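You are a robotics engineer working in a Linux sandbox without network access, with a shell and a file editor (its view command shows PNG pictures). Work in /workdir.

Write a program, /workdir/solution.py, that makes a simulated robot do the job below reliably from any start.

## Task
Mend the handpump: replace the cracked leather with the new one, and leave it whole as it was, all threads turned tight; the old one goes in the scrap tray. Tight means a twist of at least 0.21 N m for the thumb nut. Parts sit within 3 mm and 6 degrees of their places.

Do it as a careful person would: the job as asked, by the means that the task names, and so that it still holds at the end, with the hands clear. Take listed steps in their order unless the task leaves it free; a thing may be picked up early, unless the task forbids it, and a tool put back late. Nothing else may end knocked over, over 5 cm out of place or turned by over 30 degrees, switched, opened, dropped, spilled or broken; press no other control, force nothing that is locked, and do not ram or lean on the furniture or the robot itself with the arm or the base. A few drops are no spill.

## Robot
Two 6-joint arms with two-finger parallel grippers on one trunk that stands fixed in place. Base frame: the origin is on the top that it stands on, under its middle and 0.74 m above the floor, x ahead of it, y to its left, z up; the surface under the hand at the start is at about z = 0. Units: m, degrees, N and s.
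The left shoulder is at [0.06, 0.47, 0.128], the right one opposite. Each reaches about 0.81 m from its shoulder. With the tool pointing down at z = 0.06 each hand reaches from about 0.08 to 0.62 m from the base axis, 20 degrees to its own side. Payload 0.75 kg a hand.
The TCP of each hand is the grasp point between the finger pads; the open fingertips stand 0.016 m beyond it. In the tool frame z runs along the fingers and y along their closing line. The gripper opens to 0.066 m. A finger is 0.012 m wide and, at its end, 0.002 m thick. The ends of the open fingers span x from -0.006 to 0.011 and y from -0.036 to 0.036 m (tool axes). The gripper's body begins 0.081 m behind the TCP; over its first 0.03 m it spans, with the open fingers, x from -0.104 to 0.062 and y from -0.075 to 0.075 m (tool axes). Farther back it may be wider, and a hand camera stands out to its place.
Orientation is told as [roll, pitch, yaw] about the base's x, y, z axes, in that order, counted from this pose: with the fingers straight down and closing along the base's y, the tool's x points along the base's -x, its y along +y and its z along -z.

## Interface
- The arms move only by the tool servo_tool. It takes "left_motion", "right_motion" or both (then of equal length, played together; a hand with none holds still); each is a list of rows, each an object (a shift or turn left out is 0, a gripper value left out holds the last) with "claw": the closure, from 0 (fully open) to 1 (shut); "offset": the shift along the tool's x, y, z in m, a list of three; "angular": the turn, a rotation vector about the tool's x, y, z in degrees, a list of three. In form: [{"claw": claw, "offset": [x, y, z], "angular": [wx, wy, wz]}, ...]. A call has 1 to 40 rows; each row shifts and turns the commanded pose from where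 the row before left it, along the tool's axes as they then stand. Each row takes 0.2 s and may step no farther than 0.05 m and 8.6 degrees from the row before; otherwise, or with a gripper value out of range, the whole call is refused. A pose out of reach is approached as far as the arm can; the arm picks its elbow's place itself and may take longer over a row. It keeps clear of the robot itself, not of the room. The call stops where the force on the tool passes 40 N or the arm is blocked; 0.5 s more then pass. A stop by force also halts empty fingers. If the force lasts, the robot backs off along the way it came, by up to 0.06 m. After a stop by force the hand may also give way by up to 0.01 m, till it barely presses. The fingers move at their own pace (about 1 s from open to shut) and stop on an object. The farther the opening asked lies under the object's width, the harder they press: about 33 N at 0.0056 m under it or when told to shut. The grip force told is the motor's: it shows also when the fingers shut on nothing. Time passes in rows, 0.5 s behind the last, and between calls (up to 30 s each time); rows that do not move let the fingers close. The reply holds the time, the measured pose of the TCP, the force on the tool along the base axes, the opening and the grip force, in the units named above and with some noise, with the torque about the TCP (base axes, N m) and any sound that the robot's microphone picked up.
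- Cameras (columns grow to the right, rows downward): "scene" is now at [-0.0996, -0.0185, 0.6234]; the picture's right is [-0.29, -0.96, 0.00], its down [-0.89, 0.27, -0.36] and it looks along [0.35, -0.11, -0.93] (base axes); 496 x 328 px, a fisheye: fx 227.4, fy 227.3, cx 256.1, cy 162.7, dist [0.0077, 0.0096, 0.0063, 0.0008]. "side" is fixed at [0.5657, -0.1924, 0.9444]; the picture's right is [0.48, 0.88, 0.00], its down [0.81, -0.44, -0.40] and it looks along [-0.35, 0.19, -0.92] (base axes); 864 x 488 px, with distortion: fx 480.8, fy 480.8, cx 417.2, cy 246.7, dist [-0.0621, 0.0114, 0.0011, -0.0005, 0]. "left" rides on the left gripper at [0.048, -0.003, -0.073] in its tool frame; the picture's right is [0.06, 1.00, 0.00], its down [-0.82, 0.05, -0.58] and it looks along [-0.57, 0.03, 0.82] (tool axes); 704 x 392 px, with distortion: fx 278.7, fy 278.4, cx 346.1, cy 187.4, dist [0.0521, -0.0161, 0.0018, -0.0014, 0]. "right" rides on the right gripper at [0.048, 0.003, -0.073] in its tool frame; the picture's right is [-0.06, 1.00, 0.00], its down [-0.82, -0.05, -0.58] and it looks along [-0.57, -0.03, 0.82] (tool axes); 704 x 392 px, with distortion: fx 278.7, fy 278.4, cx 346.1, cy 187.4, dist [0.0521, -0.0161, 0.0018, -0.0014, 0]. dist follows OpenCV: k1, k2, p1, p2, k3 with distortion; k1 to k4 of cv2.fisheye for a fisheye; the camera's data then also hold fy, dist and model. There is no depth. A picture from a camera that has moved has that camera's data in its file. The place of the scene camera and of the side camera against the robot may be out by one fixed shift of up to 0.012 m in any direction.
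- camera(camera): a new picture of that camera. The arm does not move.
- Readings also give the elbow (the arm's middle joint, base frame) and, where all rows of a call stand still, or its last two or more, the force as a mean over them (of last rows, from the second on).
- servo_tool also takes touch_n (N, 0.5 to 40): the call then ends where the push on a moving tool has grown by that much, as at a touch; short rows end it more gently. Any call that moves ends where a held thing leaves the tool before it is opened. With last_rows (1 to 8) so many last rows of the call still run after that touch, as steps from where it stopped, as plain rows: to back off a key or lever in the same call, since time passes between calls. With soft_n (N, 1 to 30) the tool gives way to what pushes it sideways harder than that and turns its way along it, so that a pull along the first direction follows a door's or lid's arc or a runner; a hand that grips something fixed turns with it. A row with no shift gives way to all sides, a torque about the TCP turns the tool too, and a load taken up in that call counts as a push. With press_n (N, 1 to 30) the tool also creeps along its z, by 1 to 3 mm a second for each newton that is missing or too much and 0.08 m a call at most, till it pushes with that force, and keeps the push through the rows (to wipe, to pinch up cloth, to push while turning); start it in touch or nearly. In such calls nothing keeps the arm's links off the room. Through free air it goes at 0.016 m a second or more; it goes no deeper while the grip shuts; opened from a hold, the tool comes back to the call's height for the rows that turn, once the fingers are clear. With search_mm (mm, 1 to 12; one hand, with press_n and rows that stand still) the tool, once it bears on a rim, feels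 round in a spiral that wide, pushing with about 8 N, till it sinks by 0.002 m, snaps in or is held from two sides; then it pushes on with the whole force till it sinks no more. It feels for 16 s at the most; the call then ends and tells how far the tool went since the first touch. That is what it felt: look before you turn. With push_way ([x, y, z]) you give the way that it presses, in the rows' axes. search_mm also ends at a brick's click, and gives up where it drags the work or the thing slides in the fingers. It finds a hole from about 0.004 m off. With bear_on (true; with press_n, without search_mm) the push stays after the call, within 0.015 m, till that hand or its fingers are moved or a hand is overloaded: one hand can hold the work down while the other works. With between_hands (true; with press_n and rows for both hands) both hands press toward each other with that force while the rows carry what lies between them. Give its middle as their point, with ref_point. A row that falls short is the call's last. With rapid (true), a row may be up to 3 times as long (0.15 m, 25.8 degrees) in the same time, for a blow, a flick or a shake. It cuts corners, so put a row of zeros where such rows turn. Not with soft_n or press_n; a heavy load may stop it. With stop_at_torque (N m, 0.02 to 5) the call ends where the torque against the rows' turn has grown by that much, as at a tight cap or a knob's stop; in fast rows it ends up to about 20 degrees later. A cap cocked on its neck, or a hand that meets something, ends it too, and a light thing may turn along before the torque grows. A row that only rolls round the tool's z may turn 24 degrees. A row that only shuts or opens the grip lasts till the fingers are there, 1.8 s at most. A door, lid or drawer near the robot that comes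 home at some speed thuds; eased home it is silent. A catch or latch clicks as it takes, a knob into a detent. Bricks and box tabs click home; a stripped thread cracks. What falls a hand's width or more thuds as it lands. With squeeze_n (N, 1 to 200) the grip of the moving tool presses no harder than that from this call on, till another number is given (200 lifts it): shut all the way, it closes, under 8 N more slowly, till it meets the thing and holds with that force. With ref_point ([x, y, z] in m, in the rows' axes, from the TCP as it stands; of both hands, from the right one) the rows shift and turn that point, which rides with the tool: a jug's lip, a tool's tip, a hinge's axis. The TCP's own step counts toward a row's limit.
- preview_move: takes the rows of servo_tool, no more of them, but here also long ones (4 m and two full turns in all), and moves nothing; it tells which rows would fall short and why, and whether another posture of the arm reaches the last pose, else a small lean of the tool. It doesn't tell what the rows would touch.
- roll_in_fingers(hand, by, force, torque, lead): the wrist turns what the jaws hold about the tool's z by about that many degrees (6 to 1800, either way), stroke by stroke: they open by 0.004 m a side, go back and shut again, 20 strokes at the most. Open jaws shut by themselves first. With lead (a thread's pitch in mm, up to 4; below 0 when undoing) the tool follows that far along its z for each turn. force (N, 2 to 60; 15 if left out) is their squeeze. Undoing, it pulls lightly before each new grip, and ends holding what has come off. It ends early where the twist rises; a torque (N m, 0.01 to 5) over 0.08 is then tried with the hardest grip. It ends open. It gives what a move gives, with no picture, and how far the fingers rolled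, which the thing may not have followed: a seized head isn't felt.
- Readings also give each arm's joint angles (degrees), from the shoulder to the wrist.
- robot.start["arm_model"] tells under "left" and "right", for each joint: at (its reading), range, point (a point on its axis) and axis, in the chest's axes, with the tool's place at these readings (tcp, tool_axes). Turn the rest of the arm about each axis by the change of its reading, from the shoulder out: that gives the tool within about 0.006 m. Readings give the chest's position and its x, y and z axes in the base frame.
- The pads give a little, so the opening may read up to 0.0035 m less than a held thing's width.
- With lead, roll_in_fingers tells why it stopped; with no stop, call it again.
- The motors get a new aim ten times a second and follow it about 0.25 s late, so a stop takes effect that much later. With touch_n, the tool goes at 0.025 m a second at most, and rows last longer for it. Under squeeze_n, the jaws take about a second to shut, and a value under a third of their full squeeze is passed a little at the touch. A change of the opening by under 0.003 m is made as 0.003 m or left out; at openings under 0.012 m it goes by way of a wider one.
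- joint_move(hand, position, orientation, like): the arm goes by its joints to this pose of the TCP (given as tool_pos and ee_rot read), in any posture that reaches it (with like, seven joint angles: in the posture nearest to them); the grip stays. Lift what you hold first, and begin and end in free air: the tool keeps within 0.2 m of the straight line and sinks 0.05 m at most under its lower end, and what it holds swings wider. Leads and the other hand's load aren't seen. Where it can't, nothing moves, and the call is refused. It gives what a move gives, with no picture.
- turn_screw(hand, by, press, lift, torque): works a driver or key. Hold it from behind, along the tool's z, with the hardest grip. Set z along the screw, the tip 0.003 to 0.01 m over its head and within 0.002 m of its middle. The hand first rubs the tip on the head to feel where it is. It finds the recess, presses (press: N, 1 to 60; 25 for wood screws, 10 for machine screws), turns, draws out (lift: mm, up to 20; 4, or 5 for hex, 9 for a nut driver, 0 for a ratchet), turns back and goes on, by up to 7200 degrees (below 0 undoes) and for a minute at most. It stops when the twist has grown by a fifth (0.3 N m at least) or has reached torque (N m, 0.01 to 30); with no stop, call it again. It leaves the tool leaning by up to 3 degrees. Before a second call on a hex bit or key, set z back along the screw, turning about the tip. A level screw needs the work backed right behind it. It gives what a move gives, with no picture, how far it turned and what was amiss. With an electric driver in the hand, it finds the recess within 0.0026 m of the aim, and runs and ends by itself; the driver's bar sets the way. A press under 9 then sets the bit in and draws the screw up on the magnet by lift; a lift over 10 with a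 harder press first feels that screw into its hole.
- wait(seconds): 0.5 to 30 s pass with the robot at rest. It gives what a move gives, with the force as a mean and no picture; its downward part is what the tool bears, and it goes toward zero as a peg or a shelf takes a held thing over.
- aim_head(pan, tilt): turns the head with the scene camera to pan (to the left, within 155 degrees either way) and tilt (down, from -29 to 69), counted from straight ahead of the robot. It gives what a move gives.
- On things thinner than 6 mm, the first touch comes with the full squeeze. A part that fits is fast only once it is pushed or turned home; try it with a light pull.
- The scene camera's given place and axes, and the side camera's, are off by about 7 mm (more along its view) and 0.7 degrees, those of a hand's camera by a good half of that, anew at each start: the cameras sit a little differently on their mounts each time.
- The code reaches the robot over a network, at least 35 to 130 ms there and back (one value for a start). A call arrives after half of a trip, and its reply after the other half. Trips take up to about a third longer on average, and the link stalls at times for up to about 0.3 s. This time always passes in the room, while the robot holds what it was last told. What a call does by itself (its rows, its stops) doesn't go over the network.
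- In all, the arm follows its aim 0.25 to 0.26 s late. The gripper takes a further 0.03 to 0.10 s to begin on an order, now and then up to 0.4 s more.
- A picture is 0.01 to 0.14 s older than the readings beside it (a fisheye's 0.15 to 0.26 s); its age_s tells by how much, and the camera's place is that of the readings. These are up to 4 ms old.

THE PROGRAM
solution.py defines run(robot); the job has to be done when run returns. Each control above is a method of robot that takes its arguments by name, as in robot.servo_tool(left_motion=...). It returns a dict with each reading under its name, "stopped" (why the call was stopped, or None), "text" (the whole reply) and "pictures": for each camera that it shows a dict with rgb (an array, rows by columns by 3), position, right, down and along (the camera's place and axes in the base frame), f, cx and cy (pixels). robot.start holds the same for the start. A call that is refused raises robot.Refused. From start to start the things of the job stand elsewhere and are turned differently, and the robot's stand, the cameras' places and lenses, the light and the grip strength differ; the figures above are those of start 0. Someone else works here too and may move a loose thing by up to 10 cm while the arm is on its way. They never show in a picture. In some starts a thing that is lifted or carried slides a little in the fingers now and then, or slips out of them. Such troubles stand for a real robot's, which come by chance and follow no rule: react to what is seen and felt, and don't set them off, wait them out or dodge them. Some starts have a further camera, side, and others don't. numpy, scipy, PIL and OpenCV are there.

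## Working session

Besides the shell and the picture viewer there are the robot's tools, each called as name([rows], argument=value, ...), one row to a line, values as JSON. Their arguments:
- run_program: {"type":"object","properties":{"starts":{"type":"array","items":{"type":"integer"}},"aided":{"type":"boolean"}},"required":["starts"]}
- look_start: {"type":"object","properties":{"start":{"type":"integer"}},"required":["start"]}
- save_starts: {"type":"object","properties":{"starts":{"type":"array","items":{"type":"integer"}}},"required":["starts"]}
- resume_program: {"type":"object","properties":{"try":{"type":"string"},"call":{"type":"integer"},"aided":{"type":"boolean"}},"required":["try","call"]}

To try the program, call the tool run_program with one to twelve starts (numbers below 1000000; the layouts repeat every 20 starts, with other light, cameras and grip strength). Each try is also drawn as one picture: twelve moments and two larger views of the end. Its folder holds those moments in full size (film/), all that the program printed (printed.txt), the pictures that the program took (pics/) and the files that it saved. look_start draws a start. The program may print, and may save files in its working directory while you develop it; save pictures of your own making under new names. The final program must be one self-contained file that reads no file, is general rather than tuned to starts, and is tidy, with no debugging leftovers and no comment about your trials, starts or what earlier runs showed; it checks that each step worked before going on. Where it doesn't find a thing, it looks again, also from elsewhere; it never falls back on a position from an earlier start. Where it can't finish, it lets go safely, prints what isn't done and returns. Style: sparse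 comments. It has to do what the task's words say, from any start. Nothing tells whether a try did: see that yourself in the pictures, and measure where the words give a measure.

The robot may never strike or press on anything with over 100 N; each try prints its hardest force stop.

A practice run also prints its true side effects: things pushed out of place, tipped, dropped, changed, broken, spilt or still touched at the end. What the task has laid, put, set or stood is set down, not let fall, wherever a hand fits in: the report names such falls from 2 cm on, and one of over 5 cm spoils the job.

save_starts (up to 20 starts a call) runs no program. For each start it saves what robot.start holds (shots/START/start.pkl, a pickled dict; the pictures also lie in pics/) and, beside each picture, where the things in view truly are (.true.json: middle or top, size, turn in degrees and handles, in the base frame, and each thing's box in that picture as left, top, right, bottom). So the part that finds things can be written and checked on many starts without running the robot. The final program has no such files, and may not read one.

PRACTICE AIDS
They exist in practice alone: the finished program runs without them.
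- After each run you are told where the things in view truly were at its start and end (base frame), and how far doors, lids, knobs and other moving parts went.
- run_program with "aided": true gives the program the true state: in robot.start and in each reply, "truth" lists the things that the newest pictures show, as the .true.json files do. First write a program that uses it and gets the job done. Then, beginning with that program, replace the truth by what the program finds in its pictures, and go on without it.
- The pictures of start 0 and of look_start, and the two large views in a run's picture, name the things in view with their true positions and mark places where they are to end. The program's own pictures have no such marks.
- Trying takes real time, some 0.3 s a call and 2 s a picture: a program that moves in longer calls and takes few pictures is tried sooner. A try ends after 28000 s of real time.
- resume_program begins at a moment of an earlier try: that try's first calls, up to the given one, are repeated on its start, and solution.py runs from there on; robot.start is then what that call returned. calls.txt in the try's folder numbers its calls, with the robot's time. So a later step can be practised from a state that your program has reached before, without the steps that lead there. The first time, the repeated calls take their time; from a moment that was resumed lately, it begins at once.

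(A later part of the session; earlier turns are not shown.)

```bash
cd /workdir; cat src/g_job.py
```

```text
# ---------------------------------------------------------------- the job

ASIDE, LYING = 'aside', 'lying'
SNUG, TIGHT = 0.24, 0.31


class Job(Bench):
    def places(self, thing, goal):
        """Poses where a thing may be put for this goal, each with a cost, the cheapest first."""
        if goal is self.tray:
            return [(0, pose(self.tray.frame[:3, 3] + TRAY_FLOOR * Z))]
        if goal is not ASIDE and goal is not LYING:
            return [(0, goal)]
        base, view = self.rig.base(), self.overview
        spots = apply(base, [(x, y, 0) for x in np.arange(0.1, 0.52, 0.02) for y in np.arange(-0.4, 0.54, 0.02)])
        bare = cKDTree(view.grid[view.layer(TABLE, 0) < 0.3]).query(spots)[0] > thing.radius + 0.04
        points = self.obstacles(thing)
        low, high = (cKDTree(points[points[:, 2] > height, :2]).query(spots[:, :2])[0] - thing.radius for height in (-1, 0.1))
        cramped = np.maximum(0.06 - low, 0) + np.maximum(0.11 - high, 0)
        options = []
        for k in np.flatnonzero(bare & (low > 0.03) & (high > 0.06) & (spots[:, 0] < WALL_X - thing.radius - 0.08)):
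            inward = (apply(base, self.nearest_arm(spots[k]).chain.shoulder) - spots[k])[:2]
            cost = 20 * norm(spots[k]) + 20 * abs(norm(inward) - 0.38) + 150 * cramped[k]
            if goal is LYING:
                options += [(cost, shifted(self.turned_round(thing, heading(inward) + angle), spots[k])) for angle in (-120, 120)]
            else:
                options += [(cost + 0.01 * abs(angle), pose(spots[k], spin('z', angle)))
                            for angle in ([0] if thing.round else range(-180, 180, 30))]
        return sorted(options, key=lambda option: option[0])

    def turned_round(self, thing, angle):
        """A fallen thing's pose with its top toward a heading. A small one is raised so far that it drops onto its foot."""
        turn = spin('z', -heading(thing.frame[:, 2])) @ thing.frame[:3, :3]
        if thing.symmetric:
            turn = turn_onto(turn[:, 2], spin('y', 35) @ Z) @ turn
        return thing.laid(spin('z', angle) @ turn)

    def hover(self, thing, place, points):
        """How far over a place a thing is well clear of what sticks up there."""
        under = points[np.linalg.norm(points[:, :2] - place[:2, 3], axis=1) < min(thing.radius, 0.028), 2]
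        return max(under.max(initial=0) - place[2, 3] + 0.013, 0.035)

    def grips(self, thing):
        """The tool's poses in the thing's frame that may hold it, each with a cost."""
        grip = thing.grip
        leans = sorted({*grip.leans, *(-lean for lean in grip.leans)})
        rolls, sides = ((0,), (0,)) if thing.round else (range(-20, 21, 10), (0, 180))
        for lean, roll, side in itertools.product(leans, rolls, sides):
            turn = spin('z', side) @ rot(roll * X) @ spin('y', lean) @ DOWN
            yield 0.2 * np.hypot(lean, 1.3 * roll), pose(grip.height * Z, turn) @ pose(-np.array(grip.pad))

    def grasp(self, thing, grip):
        """The tool's pose for a grip, with the fingertips kept off the table."""
        tool = thing.frame @ grip
        tips = Hull(finger_shape(thing.grip.opening)).lowest(tool)
        return shifted(tool, max(thing.frame[2, 3] + 0.0008 - tips, 0) * Z) if thing.frame[2, 3] < 0.008 else tool

    def way_in(self, thing, tool, rise):
        """From how far and from where the hand comes to a thing: from above, but along the fingers to a fallen one."""
        return (0.05, -tool[:3, 2]) if thing.fallen else (rise, Z)

    def best_place(self, space, thing, grip, places, least=-np.inf):
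        """The score and pose of the best place for a thing held by this grip, if it beats the least."""
        best = least, None
        for cost, place in places:
            if BEST - cost <= best[0] + 0.5:
                break
            rise = self.hover(thing, place, space.points)
            for turn in thing.spins() if tilt(place) < 5 else [pose()]:
                score = space.rate(place @ turn @ grip, rise) - cost
                if score > best[0]:
                    best = score, place @ turn
                if best[0] > BEST - cost - 0.5:
                    break
        return best

    def plan(self, thing, goal):
        """The arm and the grip that serve best both where the thing lies and where it is to go, and that place; or None."""
        points, places, options = self.obstacles(thing), self.places(thing, goal), []
        rise, start = self.hover(thing, thing.frame, points), thing.frame
        if thing.round and tilt(start) > 8:
            level_line = unit(np.cross(Z, start[:3, 2]))
            start = start @ pose(turn=spin('z', heading(start[:3, :3].T @ level_line) - 90))
        for arm in self.arms:
            space = Space(arm, points, thing.grip.opening)
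            for cost, grip in self.grips(thing):
                rated = []
                for turn in thing.spins():
                    tool = start @ turn @ grip
                    if tilt(tool) < 52 and tool[2, 2] < 0 and (abs(tool[2, 1]) < 0.1 or not thing.round):
                        rated.append((space.rate(self.grasp(thing, inv(thing.frame) @ tool), *self.way_in(thing, tool, rise)), tool))
                if rated:
                    score, tool = max(rated, key=lambda option: option[0])
                    options.append((score - cost, space, inv(thing.frame) @ tool))
        best = -np.inf, None
        for score, space, grip in sorted(options, key=lambda option: -option[0]):
            if score + BEST <= best[0] + 0.5 or score == -np.inf:
                break
            end, place = self.best_place(space, thing, grip, places, best[0] - score)
            if place is not None:
                best = score + end, (space.arm, grip, place)
        return best[1]

    def choose(self, thing, goal):
        """Picks the arm, the grip and the next stop of a thing on its way to the goal.

        A fallen thing is first stood up or turned round. What no grip brings all the way is first set down within reach.
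        """
        for stop in (ASIDE, LYING) if thing.fallen else (goal, ASIDE):
            found = self.plan(thing, stop)
            if found:
                thing.bound_for = found[2] if stop is LYING else stop
                return found[:2]
        raise Trouble(f'no hand can bring the {thing.name} there')

    def see(self, arm, thing):
        """Makes sure of a thing by sight. The cracked leather is too dark for that against the iron and the fingers."""
        faint = thing is self.cracked and (thing.seated or thing.holder)
        if not (self.look(arm, thing) or faint or self.look(arm, thing)):
            thing.lost = not thing.holder
            raise Trouble(f'the {thing.name} is not seen where it should be')

    def take(self, thing, arm, grip):
        rise, planned = self.hover(thing, thing.frame, self.obstacles(thing)), thing.frame
        far, way = self.way_in(thing, thing.frame @ grip, rise)
        arm.open(thing.grip.opening)
        self.travel(arm, arm.joints_for(shifted(self.grasp(thing, grip), far * way)))
        for distance in (far, 0.016, 0.003):
            arm.settle(shifted(self.grasp(thing, grip), distance * way), *((3, 4, 2) if distance == far else (1, 2, 1.2)))
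            self.see(arm, thing)
            if norm(gap(thing.frame, planned)[:3]) > 0.012:
                raise Trouble(f'the {thing.name} has moved')
        arm.settle(self.grasp(thing, grip), 0.8, 1.0, 1.0)
        arm.open(0, thing.grip.squeeze)
        if not -0.005 < arm.opening - thing.grip.width < 0.003:
            arm.open(thing.grip.opening)
            raise Trouble(f'the grip on the {thing.name} failed')
        start = thing.frame
        arm.hold(thing)
        self.on_peg &= thing is not self.leather
        while thing.pose[2, 3] < start[2, 3] + rise - 0.004:
            if arm.push(shifted(arm.tool(), (start[2, 3] + rise - thing.pose[2, 3]) * Z), 0.005, 16) > 0.004:
                arm.push(start @ inv(thing.frame))
                self.release(arm, rise)
                raise Trouble(f'the {thing.name} does not come off')
            self.see(arm, thing)

    def release(self, arm, rise):
        arm.relax()
        opening, (far, way) = arm.held.grip.opening, self.way_in(arm.held, arm.tool(), rise)
        thing = arm.let_go()
        self.found(thing, thing.frame if thing.fallen else upright(thing.frame))
        arm.open(opening)
        arm.rise(0.018, way)
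        thing.lost = not (self.look(arm, thing) or self.look(arm, thing))
        arm.rise(far - 0.018, way)

    def over(self, thing, place, height):
        """The tool's pose that holds a thing so high over its place."""
        if thing.round and tilt(place) < 5:
            place = pose(place[:3, 3], upright(thing.pose))
        return shifted(place, height * Z) @ inv(thing.frame)

    def thread(self, arm, thing, place, entry):
        """Lines the held thing up just over the pin or studs until a picture confirms it, and dips it onto them."""
        point = apply(thing.frame, FLANGE_HEIGHT * Z * (thing is self.barrel))
        arm.settle(self.over(thing, place, entry + 0.007), 1, 2, point=point)
        self.see(arm, thing)
        for attempt in range(6):
            arm.settle(arm.raised(self.over(thing, place, entry), 0.003), 0.45, 1.5, 0.7, point)
            self.see(arm, thing)
            height = np.clip(thing.pose[2, 3] - place[2, 3] - entry, 0, 0.006)
            miss = gap(arm.raised(self.over(thing, place, entry), height) @ pose(point), arm.tool() @ pose(point))
            if norm(miss[:2]) + 0.0007 * abs(miss[5]) * (not thing.round) < 0.0006 + 0.0001 * attempt + 0.0005 * (not thing.round):
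                break
        arm.dip(self.over(thing, place, entry - 0.003)[2, 3])
        if thing.pose[2, 3] > place[2, 3] + entry - 0.002:
            arm.feel_in()

    def put(self, arm, thing, goal, entry=0.0):
        """Sets the held thing down. From `entry` over its place on, it has to slide over a pin or the studs."""
        space = Space(arm, self.obstacles(), thing.grip.opening, margin=0.3)
        _, place = self.best_place(space, thing, inv(thing.frame), self.places(thing, goal))
        if place is None:
            raise Trouble(f'the {arm.hand} hand cannot bring the {thing.name} there')
        rise = self.hover(thing, place, space.points)
        if goal is self.tray:
            self.travel(arm, arm.joints_for(shifted(place, 0.09 * Z) @ inv(thing.frame)))
            self.see(arm, goal)
            place = pose(self.places(thing, goal)[0][1][:3, 3], place)
        self.travel(arm, arm.joints_for(shifted(place, rise * Z) @ inv(thing.frame)))
        self.see(arm, thing)
        arm.settle(self.over(thing, place, rise if entry else 0.012), 2)
        self.see(arm, thing)
        if entry:
            self.thread(arm, thing, place, entry)
        beyond = 0.004 if entry else 0.008
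        if arm.push(self.over(thing, place, -beyond)) > beyond + (0.003 if entry else 0.008):
            arm.move(self.over(thing, place, rise), 0.005, free=False)
            raise Trouble(f'the {thing.name} does not go down into its place')
        if thing is self.barrel and (entry or self.stroke):
            standing, home = thing.pose, shifted(arm.tool(), -(self.stroke + 0.005) * Z)
            self.set_stroke(arm.push(home, 0.003 if self.stroke else 0.0015, 22) - 0.005)
            thing.frame = inv(arm.tool()) @ standing
        if entry:
            thing.frame = inv(arm.tool()) @ pose(place[:3, 3], thing.pose)
        self.release(arm, rise)
        if goal is self.tray:
            goal.lost = thing.lost = True

    def arrived(self, thing, goal):
        if thing.holder or thing.lost:
            return False
        if goal is ASIDE:
            return not thing.seated
        if goal is self.tray:
            return (np.abs(apply(inv(goal.frame), thing.frame[:3, 3])) < [0.04, 0.03, 0.015]).all()
        return thing.seated and thing.frame[2, 3] < goal[2, 3] + 0.0025

    def carry(self, thing, goal, entry=0.0):
        """Brings a thing to its goal from wherever it is. After two misses it is set down and taken anew."""
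        for _ in range(5):
            for item in (goal, thing):
                if isinstance(item, Thing) and item.lost:
                    self.seek(item)
            if self.arrived(thing, goal):
                thing.misses = 0
                return
            if not thing.holder:
                self.take(thing, *self.choose(thing, goal))
            elif thing.misses % 3 == 2 and not thing.fallen:
                thing.bound_for = ASIDE
            try:
                self.put(thing.holder, thing, thing.bound_for, entry * (thing.bound_for is goal))
            except Trouble:
                thing.misses += 1
                raise
        raise Trouble(f'the {thing.name} does not stay in its place')

    def astride(self, arm, nut, height, twist):
        """The lean and the joint readings of the most upright pose that reaches over a nut's stud."""
        point = np.r_[nut.frame[:2, 3], nut.frame[2, 3] + nut.grip.height + height]
        outward = unit((point - arm.frames(arm.joints)[0][:3, 3]) * [1, 1, 0])
        for lean in range(30):
            joints = arm.joints_for(pose(point, rot(lean * np.cross(outward, Z)) @ DOWN) @ pose(-np.array(nut.grip.pad)))
            if joints is not None and arm.chain.room(np.r_[joints[:5], 0]) > 11:
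                return lean, np.r_[joints[:5], twist]
        return np.inf, None

    def centre(self, arm, nut, height, *margins):
        joints = self.astride(arm, nut, height, arm.joints[5])[1]
        if joints is None:
            raise Trouble(f'the {arm.hand} arm does not reach the {nut.name}')
        arm.settle(arm.frames(joints)[6], *margins)

    def straddle(self, nut):
        """Brings the hand that reaches it best over a nut on its stud. Tells the arm, and how far its wrist may turn either way."""
        arm = min(self.arms, key=lambda arm: (self.astride(arm, nut, 0, 0)[0], arm is not self.nearest_arm(nut.frame[:3, 3])))
        arm.open(nut.grip.opening)
        self.travel(arm, self.astride(arm, nut, 0.036, np.clip(arm.joints[5], -110, 110))[1])
        self.see(arm, nut)
        self.centre(arm, nut, 0.012, 1.5, 2, 1.5)
        self.centre(arm, nut, 0, 1.5, 2, 1.5)
        return arm, 165 if arm.joints[4] < 92 else 122

    def wind_back(self, arm, nut, angle):
        """Opens the fingers round a nut and turns the wrist back. Tells how high the nut stands over the flange."""
        arm.open(nut.grip.opening)
        self.centre(arm, nut, 0, 2.5, 2, 2)
        if arm.twist(angle, stop_at_torque=0.3):
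            arm.relax()
            raise Trouble(f'the {arm.hand} hand met something at the {nut.name}')
        self.centre(arm, nut, 0, 1.2)
        self.see(arm, nut)
        self.centre(arm, nut, 0, 0.7)
        return nut.frame[2, 3] - FLANGE_TOP

    def clasp(self, arm, nut):
        """Shuts the fingers on a nut, and again if that draws the hand off its height."""
        for _ in range(4):
            arm.open(0)
            if abs(apply(arm.tool(), nut.grip.pad)[2] - nut.frame[2, 3] - nut.grip.height) < 0.003:
                return
            arm.open(nut.grip.opening)
            self.centre(arm, nut, 0, 0.7)
        raise Trouble(f'the grip on the {nut.name} failed')

    def turn(self, arm, nut, angle, pace, **options):
        """Turns the gripped nut until the wrist stands at an angle. Tells what stopped it, if anything."""
        stop = arm.twist(angle, pace, **options)
        if stop:
            arm.relax()
        if arm.opening < 0.8 * nut.grip.width or norm((apply(arm.tool(), nut.grip.pad) - nut.frame[:3, 3])[:2]) > 0.005:
            arm.open(FULL_OPENING)
            raise Trouble(f'the fingers lost the {nut.name}')
        return stop

    def leave(self, arm, nut):
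        arm.open(nut.grip.opening)
        self.centre(arm, nut, 0.01, 2.5, 3, 2)
        arm.twist(np.clip(arm.aim[5] * arm.chain.sense, -110, 110))
        self.centre(arm, nut, 0.03, 3, 4, 2)

    def undo(self, nut):
        """Turns a nut back until it rises no more."""
        (arm, end), heights = self.straddle(nut), [-1.0, -1.0]
        while heights[-1] < THREAD - 0.002 or heights[-1] - heights[-2] > 0.35 * PITCH * end / 180:
            if len(heights) > 20:
                raise Trouble(f'the {nut.name} does not come undone')
            heights.append(self.wind_back(arm, nut, end))
            self.clasp(arm, nut)
            self.turn(arm, nut, end - 30, 10)
            self.turn(arm, nut, -end, 20)
        self.leave(arm, nut)

    def run_down(self, nut):
        """Starts a nut on its thread and turns it down to just over the flange, which one nut alone would tip."""
        arm, end = self.straddle(nut)
        for _ in range(20):
            height = self.wind_back(arm, nut, -end)
            left = (height - 0.0008) / PITCH * 360
            if left > 30:
                self.clasp(arm, nut)
                if height > THREAD - 0.0015:
                    arm.push(shifted(arm.tool(), -0.001 * Z), 0.001, 5)
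                stop = self.turn(arm, nut, min(left - end, end), 20 if height > 0.003 else 10, stop_at_torque=0.15)
            if left < 2 * end or (stop and height < 0.003):
                return self.leave(arm, nut)
        raise Trouble(f'the {nut.name} does not go down its thread')

    def tighten(self, nut, ease=0):
        """Turns a nut on in small steps until it is tight, then back by `ease`. Tells how far it had to go."""
        arm, end = self.straddle(nut)
        for stroke in range(6):
            if self.wind_back(arm, nut, -end) > 0.003:
                raise Trouble(f'the {nut.name} stands too high')
            self.clasp(arm, nut)
            angle, twist, snug = -end, 0.0, 0
            while angle < end:
                angle += 2 if twist > 0.1 or angle < 6 - end else 7
                self.turn(arm, nut, angle, 4, rest=3)
                twist = (twist + arm.torque) / 2
                snug = snug + 1 if twist > SNUG else 0
                if twist > (SNUG if ease else TIGHT) or snug > 6:
                    arm.twist(angle - 1.5)
                    if ease:
                        self.wind_back(arm, nut, ease)
                        self.clasp(arm, nut)
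                        self.turn(arm, nut, 0, 10)
                    self.leave(arm, nut)
                    return angle + end + 2 * end * stroke
        raise Trouble(f'the {nut.name} does not get tight')

    def tighten_evenly(self):
        """Tightens the nuts in turn until one is found to be tight already.

        The first nut tips the barrel against the other, so it is eased again to let the barrel sit flat.
        """
        self.tighten(self.nuts[1], 75)
        for visit, nut in enumerate(self.nuts * 3):
            if self.tighten(nut) < 25 and visit > 1:
                return
        raise Trouble('the thumb nuts do not stay tight')

    def remove(self, nut):
        if nut.lost:
            self.seek(nut)
        if nut.seated:
            self.undo(nut)
        self.carry(nut, ASIDE)

    def restore(self, nut):
        self.carry(nut, shifted(self.seats[nut], THREAD * Z), STUD_TOP - FLANGE_TOP - THREAD)
        self.run_down(nut)

    def restore_barrel(self):
        self.carry(self.barrel, self.seats[self.barrel], STUD_TOP - BARREL_FOOT - FLANGE_HEIGHT)
        self.sight_barrel()

    def back_off(self):
        for arm in self.arms:
            if Space(arm, self.obstacles(), arm.opening, arm.held).clearance(arm.joints) < 0.012:
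                arm.rise(0.03)

    def persist(self, step, *arguments):
        for _ in range(6):
            try:
                return step(*arguments)
            except Trouble as trouble:
                print('Trying again:', trouble)
            with contextlib.suppress(Trouble):
                self.back_off()
        return step(*arguments)

    def steps(self):
        seats = self.seats
        return [('find the new leather', self.seek, self.leather),
                ('find the scrap tray', self.seek, self.tray),
                *((f'take off the {nut.name}', self.remove, nut) for nut in self.nuts),
                ('lift off the barrel', self.carry, self.barrel, ASIDE),
                ('take off the weight', self.carry, self.weight, ASIDE),
                ('lay the cracked leather in the tray', self.carry, self.cracked, self.tray),
                ('fit the new leather', self.carry, self.leather, seats[self.leather], PIN_TOP - SEAT_TOP),
                ('put the weight back', self.carry, self.weight, seats[self.weight], PIN_TOP - SEAT_TOP - LEATHER_HEIGHT),
                ('put the barrel back', self.restore_barrel),
                *((f'screw on the {nut.name}', self.restore, nut) for nut in self.nuts),
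                ('tighten the thumb nuts', self.tighten_evenly)]

    def give_up(self):
        """Sets down what a hand holds and takes the hands away, as far as that can be done."""
        for arm in self.arms:
            with contextlib.suppress(Trouble):
                self.back_off()
                if arm.held:
                    self.persist(lambda: arm.held and self.put(arm, arm.held, ASIDE))
            with contextlib.suppress(Trouble):
                self.park(arm)


def run(robot):
    job = Job(robot)
    steps = job.steps()
    try:
        job.survey()
        while steps:
            job.persist(*steps[0][1:])
            steps.pop(0)
        for arm in job.arms:
            job.persist(job.park, arm)
        print('The pump is mended.')
    except Trouble as trouble:
        print(f'Stopped: {trouble}. Not done:', '; '.join(step[0] for step in steps) or 'take the hands away')
        job.give_up()
```

```bash
cd /workdir; kill -- -$(cat /tmp/bash_jobs.1000/af90e1faea67/pid); cat src/a_base.py src/e_space.py src/f_bench.py
```

```text
"""Mends the handpump: strips it, changes the leather and builds it up again.

The arms are soft and their readings are off, so every grip and every fit is steered by the hand's
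camera: a solid model of the pump and its parts is fitted to the edges in the picture.
"""
import collections
import contextlib
import copy
import itertools

import cv2
import numpy as np
from scipy.sparse.csgraph import dijkstra
from scipy.spatial import cKDTree
from scipy.spatial.transform import Rotation

X, Y, Z = np.eye(3)
DOWN = np.diag([-1.0, 1.0, -1.0])
HANDS = ('left', 'right')


class Trouble(Exception):
    """A step that could not be done."""


# ---------------------------------------------------------------- poses (4 x 4, metres, degrees)

def rot(vector):
    return Rotation.from_rotvec(np.radians(vector)).as_matrix()


def rotvec(matrix):
    return np.degrees(Rotation.from_matrix(matrix[:3, :3]).as_rotvec())


def pose(place=(0, 0, 0), turn=np.eye(3)):
    out = np.eye(4)
    out[:3, :3], out[:3, 3] = turn[:3, :3], place
    return out


def inv(frame):
    return pose(-frame[:3, :3].T @ frame[:3, 3], frame[:3, :3].T)


def apply(frame, points):
    return np.asarray(points, float) @ frame[:3, :3].T + frame[:3, 3]


def shifted(frame, shift):
    return pose(frame[:3, 3] + shift, frame)


def nudged(frame, step):
    """The frame shifted by step[:3] and turned about its own origin by step[3:], in the outer axes."""
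    return pose(frame[:3, 3] + step[:3], rot(step[3:]) @ frame[:3, :3])


def gap(goal, frame):
    return np.r_[goal[:3, 3] - frame[:3, 3], rotvec(goal[:3, :3] @ frame[:3, :3].T)]


def norm(vector):
    return float(np.linalg.norm(vector))


def unit(vectors):
    return vectors / np.maximum(np.linalg.norm(vectors, axis=-1, keepdims=True), 1e-12)


def tilt(frame):
    return float(np.degrees(np.arccos(min(1.0, abs(frame[2, 2])))))


def turn_onto(vector, goal):
    """The least turn that brings a direction onto another."""
    return Rotation.align_vectors([goal], [vector])[0].as_matrix()


def upright(frame):
    return pose(frame[:3, 3], turn_onto(frame[:3, 2], Z) @ frame[:3, :3])


def heading(vector):
    return float(np.degrees(np.arctan2(vector[1], vector[0])))


def wrap(angle):
    return (angle + 180) % 360 - 180


def spread(shift, turn):
    """Covariance of a pose from deviations in mm and degrees, each one number or three."""
    return np.diag(np.r_[np.ones(3) * shift / 1000, np.ones(3) * turn] ** 2)



# ---------------------------------------------------------------- things, and the room between them

Grip = collections.namedtuple('Grip', 'height pad width opening squeeze leans')
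FLAT = Grip(0.0025, (0.0037, 0, 0.013), 0.044, 0.054, 20, range(0, 51, 5))
KNURL = Grip(0.008, (0, 0, 0.013), 0.0296, 0.046, 200, range(0, 51, 5))
KNOB = Grip(0.0155, (0.003, 0, 0.012), 0.018, 0.036, 200, range(0, 51, 5))
HANDLE = Grip(HANDLE_HEIGHT, (0.002, 0, 0.0073), 0.018, 0.04, 200, range(0, 31, 10))
TUBE = Grip(0.076, (0.002, 0, 0.008), 0.058, FULL_OPENING, 200, range(85, 121, 5))
SWEEP = np.array([9.0, 9.0, 7.0, 4.0, 4.0, 2.0])  # mm at the hand's farthest corner for each degree
FAR, BEST = 0.05, 21.0


class Thing:
    """`frame` is the thing's pose on the table or in its holder's tool; `seated` says that it sits on the pump.

    A grip names the height at which it is held, the point of the pads that goes there, its width there,
    the opening and squeeze to use, and how far the hand may lean from the thing's axis. `sides` are the
    directions in it that may point down when it has fallen over.
    """

    def __init__(self, name, solids, grip=None, sides=(), symmetric=True, weight=0.0):
        self.name, self.sides, self.symmetric, self.weight = name, sides, symmetric, weight
        self.top_grip, self.side_grip = grip, grip and grip._replace(leans=range(60, 91, 5))
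        self.frame, self.holder, self.seated, self.lost = pose(), None, False, True
        self.bound_for, self.misses = None, 0
        self.shape(solids)

    def shape(self, solids):
        self.solids, self.points = solids, skin(solids)
        self.radius = float(np.linalg.norm(self.points[:, :2], axis=1).max())

    @property
    def pose(self):
        return self.holder.tool() @ self.frame if self.holder else self.frame

    @property
    def fallen(self):
        """Whether it lies on its side, or is held from the side."""
        return tilt(self.frame) > 55

    @property
    def round(self):
        """Whether the hand may hold it from all round its axis."""
        return self.symmetric or self.fallen

    @property
    def grip(self):
        return self.side_grip if self.fallen else self.top_grip

    def resting(self):
        return upright(self.frame) if tilt(self.frame) < 5 and self.frame[2, 2] > 0 else self.frame

    def spins(self):
        return headings(0, 360, 15) if self.round else [pose()]

    def laid(self, turn):
        """Its pose on the table when turned so, with its middle over the origin."""
        points = apply(pose(turn=turn), self.points)
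        return pose(-np.r_[points[:, :2].mean(0), points[:, 2].min()], turn)

    def stances(self):
        """The poses in which it may lie on the table, one list for each side that is down."""
        return [[pose()] if self.symmetric else headings(0, 360, 15),
                *([turn @ self.laid(turn_onto(side, -Z)) for turn in headings(0, 360, 15)] for side in self.sides)]


class Hull:
    """Six-sided solids, for telling how near points come to them."""

    def __init__(self, solids):
        self.normals, self.offsets = np.vstack([s.normals for s in solids]), np.hstack([s.offsets for s in solids])
        self.corners = corners(solids)
        self.middle, self.half = (self.corners.max(0) + self.corners.min(0)) / 2, np.ptp(self.corners, axis=0) / 2 + FAR

    def distance(self, frame, points):
        local = (points - frame[:3, 3]) @ frame[:3, :3]
        local = local[(np.abs(local - self.middle) < self.half).all(1)]
        if not len(local):
            return FAR
        return min(FAR, (self.normals @ local.T - self.offsets[:, None]).reshape(-1, 6, len(local)).max(1).min())

    def lowest(self, frame):
        return (self.corners @ frame[2, :3]).min() + frame[2, 3]

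    def from_wall(self, frame):
        return WALL_X - (self.corners @ frame[0, :3]).max() - frame[0, 3]


def bounds(solid):
    (x0, y0, z0), (x1, y1, z1) = corners([solid]).min(0), corners([solid]).max(0)
    return Solid(box(x0, x1, y0, y1), z0, z1, 'finger')


class Space:
    """The room that an arm, with its fingers so far open and with what it holds, has among some points."""

    def __init__(self, arm, points, opening, held=None, margin=1.0):
        self.arm, self.points, self.margin = arm, points, margin
        self.fingers, self.hand, self.forearm = Hull(finger_shape(opening)), Hull(HAND), Hull(FOREARM)
        self.load = held and Hull(moved([bounds(solid) for solid in held.solids], held.frame))

    def clearance(self, joints, table=True):
        frames = self.arm.frames(joints)
        low = [self.fingers] + [self.load] * bool(self.load)
        return min(self.forearm.distance(frames[2], self.points), self.hand.lowest(frames[6]), self.hand.from_wall(frames[6]),
                   *(hull.distance(frames[6], self.points) for hull in low + [self.hand]),
                   *(hull.lowest(frames[6]) for hull in low if table))

    def rate(self, tool, rise, way=Z):
        """How well the arm can work at a pose and so far from it along the way in, up to BEST."""
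        path = []
        for height in (rise, 0, 0.008, (0.008 + rise) / 2):
            path.append(self.arm.joints_for(shifted(tool, height * way), path[0] if path else NEUTRAL))
            if path[-1] is None or self.arm.chain.room(path[-1]) < 8 * self.margin:
                return -np.inf
        close = self.clearance(path[1], False)
        if close < 0.001 * self.margin:
            return -np.inf
        clear = min(self.clearance(path[k], False) for k in (0, 2, 3))
        room = min(map(self.arm.chain.room, path[:2]))
        return 0.3 * min(room, 30) + 400 * min(clear, 0.02) + 500 * min(close, 0.008) if clear > 0.004 * self.margin else -np.inf

    def leg(self, start, end, least):
        """The cost of going straight in the joints, and the least clearance on the way."""
        length = norm((end - start) * SWEEP)
        clear = []
        for share in np.linspace(0, 1, int(length / 14) + 2):
            clear.append(self.clearance(start + share * (end - start)))
            if clear[-1] < least:
                return np.inf, 0.0
        return 20 + length * np.mean(1 + np.maximum((0.04 - np.array(clear)) / 0.008, 0) ** 2), min(clear)

    def route(self, goal):
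        """Legs (joints at the end, least clearance) from where the arm is to the goal's joints."""
        arm = self.arm
        nodes = [arm.joints, goal]
        for joints in nodes + [(arm.joints + goal) / 2]:
            frames = arm.frames(joints)
            inward = unit((frames[0] - frames[6])[:3, 3] * [1, 1, 0])
            ways = itertools.product((Z, -frames[6][:3, 2], Z + inward, 0.3 * Z + X, 0.3 * Z - X), (0.04, 0.09, 0.16))
            for via in [*(arm.joints_for(shifted(frames[6], far * unit(way)), joints) for way, far in ways),
                        *(joints - SHOULDER * lift for lift in (4, 9, 16))]:
                if via is not None and arm.chain.room(via) > 5 and self.clearance(via) > 0.012 \
                        and min(norm((via - node) * SWEEP) for node in nodes) > 25:
                    nodes.append(via)
        ends = min(self.clearance(nodes[0]), self.clearance(goal))
        nodes, least, known = np.array(nodes), min(0.008, ends - 0.002), {}
        costs = 40 + 1.6 * np.linalg.norm((nodes[:, None] - nodes) * SWEEP, axis=-1)
        while True:
            total, before = dijkstra(costs, indices=1, return_predecessors=True)
            if not np.isfinite(total[0]):
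                raise Trouble(f'the {arm.hand} arm finds no clear way')
            path = [0]
            while path[-1] != 1:
                path.append(before[path[-1]])
            legs = list(zip(path, path[1:]))
            if all(leg in known for leg in legs):
                return [(nodes[b], known[a, b]) for a, b in legs]
            a, b = next(leg for leg in legs if leg not in known)
            costs[a, b], known[a, b] = self.leg(nodes[a], nodes[b], least)
            costs[b, a], known[b, a] = costs[a, b], known[a, b]


# ---------------------------------------------------------------- looking and getting about

HEAD_VIEWS = (-12, 62), (15, 66), (-35, 55)


class Bench:
    def __init__(self, robot):
        self.rig = Rig(robot)
        self.arms, self.overview = self.rig.arms, None
        self.base = Thing('pump', BASE, symmetric=False)
        self.barrel = Thing('barrel', barrel_shape(0), HANDLE, BARREL_SIDES, symmetric=False, weight=3.0)
        self.barrel.side_grip = TUBE
        self.nuts = [Thing(f'{side} thumb nut', NUT, KNURL, [X]) for side in HANDS]
        self.weight = Thing('weight', WEIGHT, KNOB, [X + 0.41 * Z])
        self.cracked = Thing('cracked leather', leather_shape('cracked'), FLAT)
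        self.leather = Thing('new leather', leather_shape('leather'), FLAT)
        self.pegs = Thing('peg board', PEG_BOARD, symmetric=False)
        self.tray = Thing('scrap tray', TRAY, symmetric=False)
        self.tray.points = skin(TRAY[1:])
        self.leaflet = Thing('leaflet', LEAFLET, symmetric=False)
        self.mug = Thing('mug', MUG)
        self.seats = {self.base: pose(), self.barrel: pose(BARREL_FOOT * Z), self.cracked: pose(SEAT_TOP * Z),
                      self.weight: pose((SEAT_TOP + LEATHER_HEIGHT) * Z),
                      **{nut: pose((*at, FLANGE_TOP)) for nut, at in zip(self.nuts, STUDS)}}
        for thing, seat in self.seats.items():
            thing.frame, thing.seated, thing.lost = seat, True, False
        self.seats[self.leather] = self.seats[self.cracked]
        self.things = [*self.seats, self.pegs, self.tray, self.leaflet, self.mug]
        self.trunk, self.on_peg, self.stroke = skin(TRUNK), True, 0.0

    def standing(self, *but):
        return [thing for thing in self.things if not (thing.lost or thing.holder or thing in but)]

    def obstacles(self, *but):
        return np.vstack([apply(self.rig.base(), self.trunk)] + [apply(thing.frame, thing.points) for thing in self.standing(*but)])

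    def bodies(self, camera, arm, *but):
        """What else there is before a camera: the things, the robot, and the fingers of the arm that bears it."""
        bodies = [(thing.solids, inv(camera) @ thing.frame) for thing in self.standing(*but)]
        if arm is None:
            return bodies + [(TRUNK, inv(camera) @ self.rig.base())]
        if arm.held and arm.held not in but:
            bodies.append((arm.held.solids, inv(arm.mount()) @ arm.held.frame))
        return bodies + [(finger_shape(arm.opening), inv(arm.mount()))]

    def fit(self, picture, camera, arm, thing, frame, cover):
        """Fits a thing near a pose, which for a held thing is in the tool's frame."""
        others, outer = self.bodies(camera, arm, thing), inv(arm.mount() if thing.holder else camera)
        return Fit(picture, thing.solids, frame, cover, lambda at: outer @ at, lambda at: others)

    def refit(self, picture, arm, thing):
        """Corrects a thing's pose from a hand's picture. Tells whether it shows there."""
        if thing.holder:
            covers = spread((1.5, 0.7, 1.5), (1.5, 3, 1.5)), spread((4, 1, 4), (5, 15, 6))
        elif thing.seated:
            covers = spread((0.8, 0.8, 2), (0.7, 0.7, 1)), spread((2, 2, 5), (2, 2, 2))
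        else:
            covers = spread((3, 3, 2), (0.7, 0.7, 2)), spread((10, 10, 3), (1, 1, 8))
        guesses = [(thing.frame if thing.holder else thing.resting(), cover) for cover in covers]
        dangling = thing is self.barrel and thing.holder and not thing.fallen
        if dangling:
            guesses += [(thing.frame @ pose((self.stroke - stroke) * Z), covers[1]) for stroke in np.linspace(0, STROKE, 5)]
        fits = []
        for frame, cover in guesses:
            fits.append(self.fit(picture, arm.camera(), arm, thing, frame, cover))
            if fits[-1].support > 0.7 and fits[-1].surprise < 3:
                break
        best = max(fits, key=lambda fit: fit.support - 0.01 * fit.surprise)
        if best.support < 0.3 or best.count < 12:
            return False
        thing.frame = best.frame
        if dangling:
            self.set_stroke(apply(inv(thing.frame), thing.grip.pad)[2] - HANDLE_HEIGHT)
        return True

    def set_stroke(self, stroke):
        """Notes how far the plunger is drawn out of the barrel."""
        self.stroke = min(stroke, STROKE) if stroke > 0.004 else 0.0
        self.barrel.shape(barrel_shape(self.stroke))
        self.barrel.top_grip = HANDLE._replace(height=HANDLE_HEIGHT + self.stroke)

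    def look(self, arm, *things):
        return self.study(arm.picture(), arm, *things)

    def study(self, picture, arm, *things):
        """Corrects the arm by the pump in its picture, then these things. Tells whether they all showed.

        With no things named, it tells whether the pump showed.
        """
        shown = {arm.held: self.refit(picture, arm, arm.held)} if arm.held else {}
        fixed = [thing for thing in self.standing(*things) if thing.seated]
        solids = [solid for thing in fixed for solid in moved(thing.solids, thing.frame)]
        pump = self.rig.learn(arm.camera,
                              lambda frame, cover: Fit(picture, solids, frame, cover, inv, lambda at: self.bodies(at, arm, *fixed)),
                              lambda fit: fit.support > 0.45 and fit.count > 30 and fit.surprise < 7)
        return all([shown[thing] if thing in shown else self.refit(picture, arm, thing) for thing in things]) if things else pump

    def travel(self, arm, goal):
        """Goes through free air to these joint readings, with the other arm out of the way."""
        for other in self.arms:
            if other is not arm:
                self.park(other)
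        if goal is None:
            raise Trouble(f'the {arm.hand} arm does not reach far enough')
        self.drive(arm, goal)

    def drive(self, arm, goal):
        space = Space(arm, self.obstacles(), arm.opening, arm.held)
        anchored = False
        for end, clear in space.route(goal):
            if not anchored and space.clearance(arm.joints) > 0.015:
                arm.anchor()
                anchored = True
            way, pace = end - arm.joints, np.clip(800 * clear, 10, 30)
            count = int(max(norm(way * SWEEP) / pace, np.abs(way).sum() / 6)) + 1
            arm.follow([arm.joints + way * (k + 1) / count for k in range(count)])

    def park(self, arm):
        if np.abs(arm.joints - arm.home).max() > 5:
            self.drive(arm, arm.home)

    def vantages(self, arm, target, distance):
        """Joint readings from which the hand's camera sees a point, each from another side, the best first."""
        space, mount, options = Space(arm, self.obstacles(), FULL_OPENING, arm.held), arm.mount(), []
        sight = apply(mount, distance * unit(Z - 0.3 * Y + 0.65 * X * bool(arm.held)))
        for yaw, lean in itertools.product(range(0, 360, 20), (0, -10, 10, -20, 20, -35)):
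            joints = arm.joints_for(pose(target, spin('z', yaw) @ spin('y', lean) @ DOWN) @ pose(-sight))
            if joints is not None and arm.chain.room(joints) > 10 and space.clearance(joints) > 0.035:
                options.append((abs(lean) + 0.1 * abs(joints[5] - arm.joints[5]), yaw, joints))
        taken = []
        for _, yaw, joints in sorted(options, key=lambda option: option[0]):
            if all(abs(wrap(yaw - other)) > 50 for other in taken):
                taken.append(yaw)
                yield joints

    def nearest_arm(self, place):
        return min(self.arms, key=lambda arm: norm(apply(self.rig.base(), arm.chain.shoulder) - place))

    def head_picture(self, view):
        for arm in self.arms:
            self.park(arm)
        self.rig.call('aim_head', pan=view[0], tilt=view[1])
        self.rig.call('wait', seconds=0.6)
        return self.rig.picture('scene')

    def table_view(self, picture, known):
        base = self.rig.base()
        return TopView(picture, base @ picture.told, apply(base, 0.35 * X), 0.6, 0.006, known)

    def sightings(self, picture, thing, masked=True):
        """Likely poses of a thing in a picture from the head."""
        camera = self.rig.base() @ picture.told
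        known = self.bodies(camera, None, thing)
        found = self.table_view(picture, known if masked else known[-1:]).find(thing.solids, thing.stances())
        return [self.fit(picture, camera, None, thing, frame, spread((6, 6, 1), (0.3, 0.3, 5))).frame
                for (score, frame), *_ in found if score > 0.62 and apply(inv(self.rig.base()), frame[:3, 3])[0] > 0.02]

    def survey(self):
        """Finds the pump and the other things from the head, and sets each arm's errors by its own pictures."""
        self.rig.call('wait', seconds=1)
        for arm in self.arms:
            arm.anchor()
            arm.open(FULL_OPENING)
            self.sight_fingers(arm)
            arm.move(arm.frames(arm.home)[6], 0.025)
            self.sight_fingers(arm)
        parts = self.standing()
        whole = Thing('pump', [solid for thing in parts for solid in moved(thing.solids, thing.frame)], symmetric=False)
        for thing in parts:
            thing.lost = True
        for view in HEAD_VIEWS:
            picture = self.head_picture(view)
            found = self.sightings(picture, whole)
            if found:
                break
        else:
            raise Trouble('the pump was not found')
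        self.rig.state[:3] = *found[0][:2, 3], heading(found[0][:, 0])
        for thing in parts:
            thing.lost = False
        for thing in (self.leaflet, self.tray, self.pegs, self.mug):
            for frame in self.sightings(picture, thing, thing is not self.leaflet)[:1]:
                thing.frame, thing.lost = frame, False
        self.overview = self.table_view(picture, self.bodies(self.rig.base() @ picture.told, None))
        for arm in self.arms[::-1]:
            self.sight_pump(arm)

    def sight_fingers(self, arm):
        picture = arm.picture()
        self.rig.learn(arm.mount, lambda frame, cover: Fit(picture, finger_shape(arm.opening), frame, cover, inv, lambda at: []),
                       lambda fit: fit.support > 0.5)

    def sight_pump(self, arm):
        views = 0
        for distance in (0.29, 0.26, 0.33):
            for joints in itertools.islice(self.vantages(arm, 0.09 * Z, distance), 3):
                self.travel(arm, joints)
                views += self.look(arm)
                if views == 2:
                    return
        raise Trouble(f'the pump does not show from the {arm.hand} hand')

    def sight_barrel(self):
        """Measures how the barrel sits within the play that the studs leave it, so that it can steer the hands again."""
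        barrel, arm = self.barrel, self.nearest_arm(0 * Z)
        cover, views = spread((1.2, 1.2, 0.05), (0.05, 0.05, 1.5)), 0
        barrel.frame = pose((*barrel.frame[:2, 3], BARREL_FOOT), upright(barrel.frame))
        for joints in itertools.chain(*(self.vantages(arm, 0.09 * Z, distance) for distance in (0.27, 0.31))):
            self.travel(arm, joints)
            picture, flat = arm.picture(), barrel.frame
            if self.study(picture, arm, barrel):
                if barrel.frame[2, 3] > BARREL_FOOT + 0.002:
                    raise Trouble('the barrel is not down on its foot')
                fit = self.fit(picture, arm.camera(), arm, barrel, flat, cover)
                barrel.frame, cover, views = fit.frame, fit.cover + spread((0.2, 0.2, 0.01), 0.01), views + 1
                if views == 2:
                    return
        if not views:
            barrel.lost = True
            raise Trouble('the barrel is not seen on the pump')

    def scan(self, thing, place, views):
        """Searches from a hand: where the thing was, then on the table round a place."""
        arm = self.nearest_arm(place)
        for joints in itertools.islice(self.vantages(arm, place, 0.25 + thing.radius), views):
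            self.travel(arm, joints)
            if not arm.held:
                arm.open(FULL_OPENING)
            picture = arm.picture()
            self.study(picture, arm)
            camera = arm.camera()
            view = TopView(picture, camera, place, 0.18, 0.003, self.bodies(camera, arm, thing))
            guesses = [frame for poses in view.find(thing.solids, thing.stances())
                       for score, frame in poses if score > max(0.55, poses[0][0] - 0.1)]
            fits = [self.fit(picture, camera, arm, thing, frame, spread((4, 4, 2), (1.5, 1.5, 8))) for frame in [thing.resting()] + guesses]
            best = max(fits, key=lambda fit: fit.support * (fit.count > 12))
            if best.support > (0.38 if best is fits[0] else 0.5) and best.count > 12:
                self.found(thing, best.frame)
                return True
        return False

    def found(self, thing, frame):
        seat = self.seats.get(thing)
        thing.frame, thing.lost = frame, False
        thing.seated = seat is not None and norm(gap(frame, seat) / [0.004, 0.004, 0.012, 6, 6, np.inf]) < 1

    def seek(self, thing):
        """Finds a thing anew: from over its last place, then from the head, then from other sides."""
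        if thing is self.leather and self.on_peg:
            self.seek(self.pegs)
            thing.frame = self.pegs.frame @ pose(PEG_SHOULDER * Z)
            thing.lost = not self.look(self.nearest_arm(thing.frame[:3, 3]), thing)
            self.on_peg = not thing.lost
            if self.on_peg:
                return
        thing.lost, last = True, thing.frame[:3, 3].copy()
        if self.scan(thing, last, 1):
            return
        for view in HEAD_VIEWS:
            if any(self.scan(thing, frame[:3, 3], 2) for frame in self.sightings(self.head_picture(view), thing)):
                return
        if not self.scan(thing, last * [1, 1, 0], 6):
            raise Trouble(f'the {thing.name} was not found')
```

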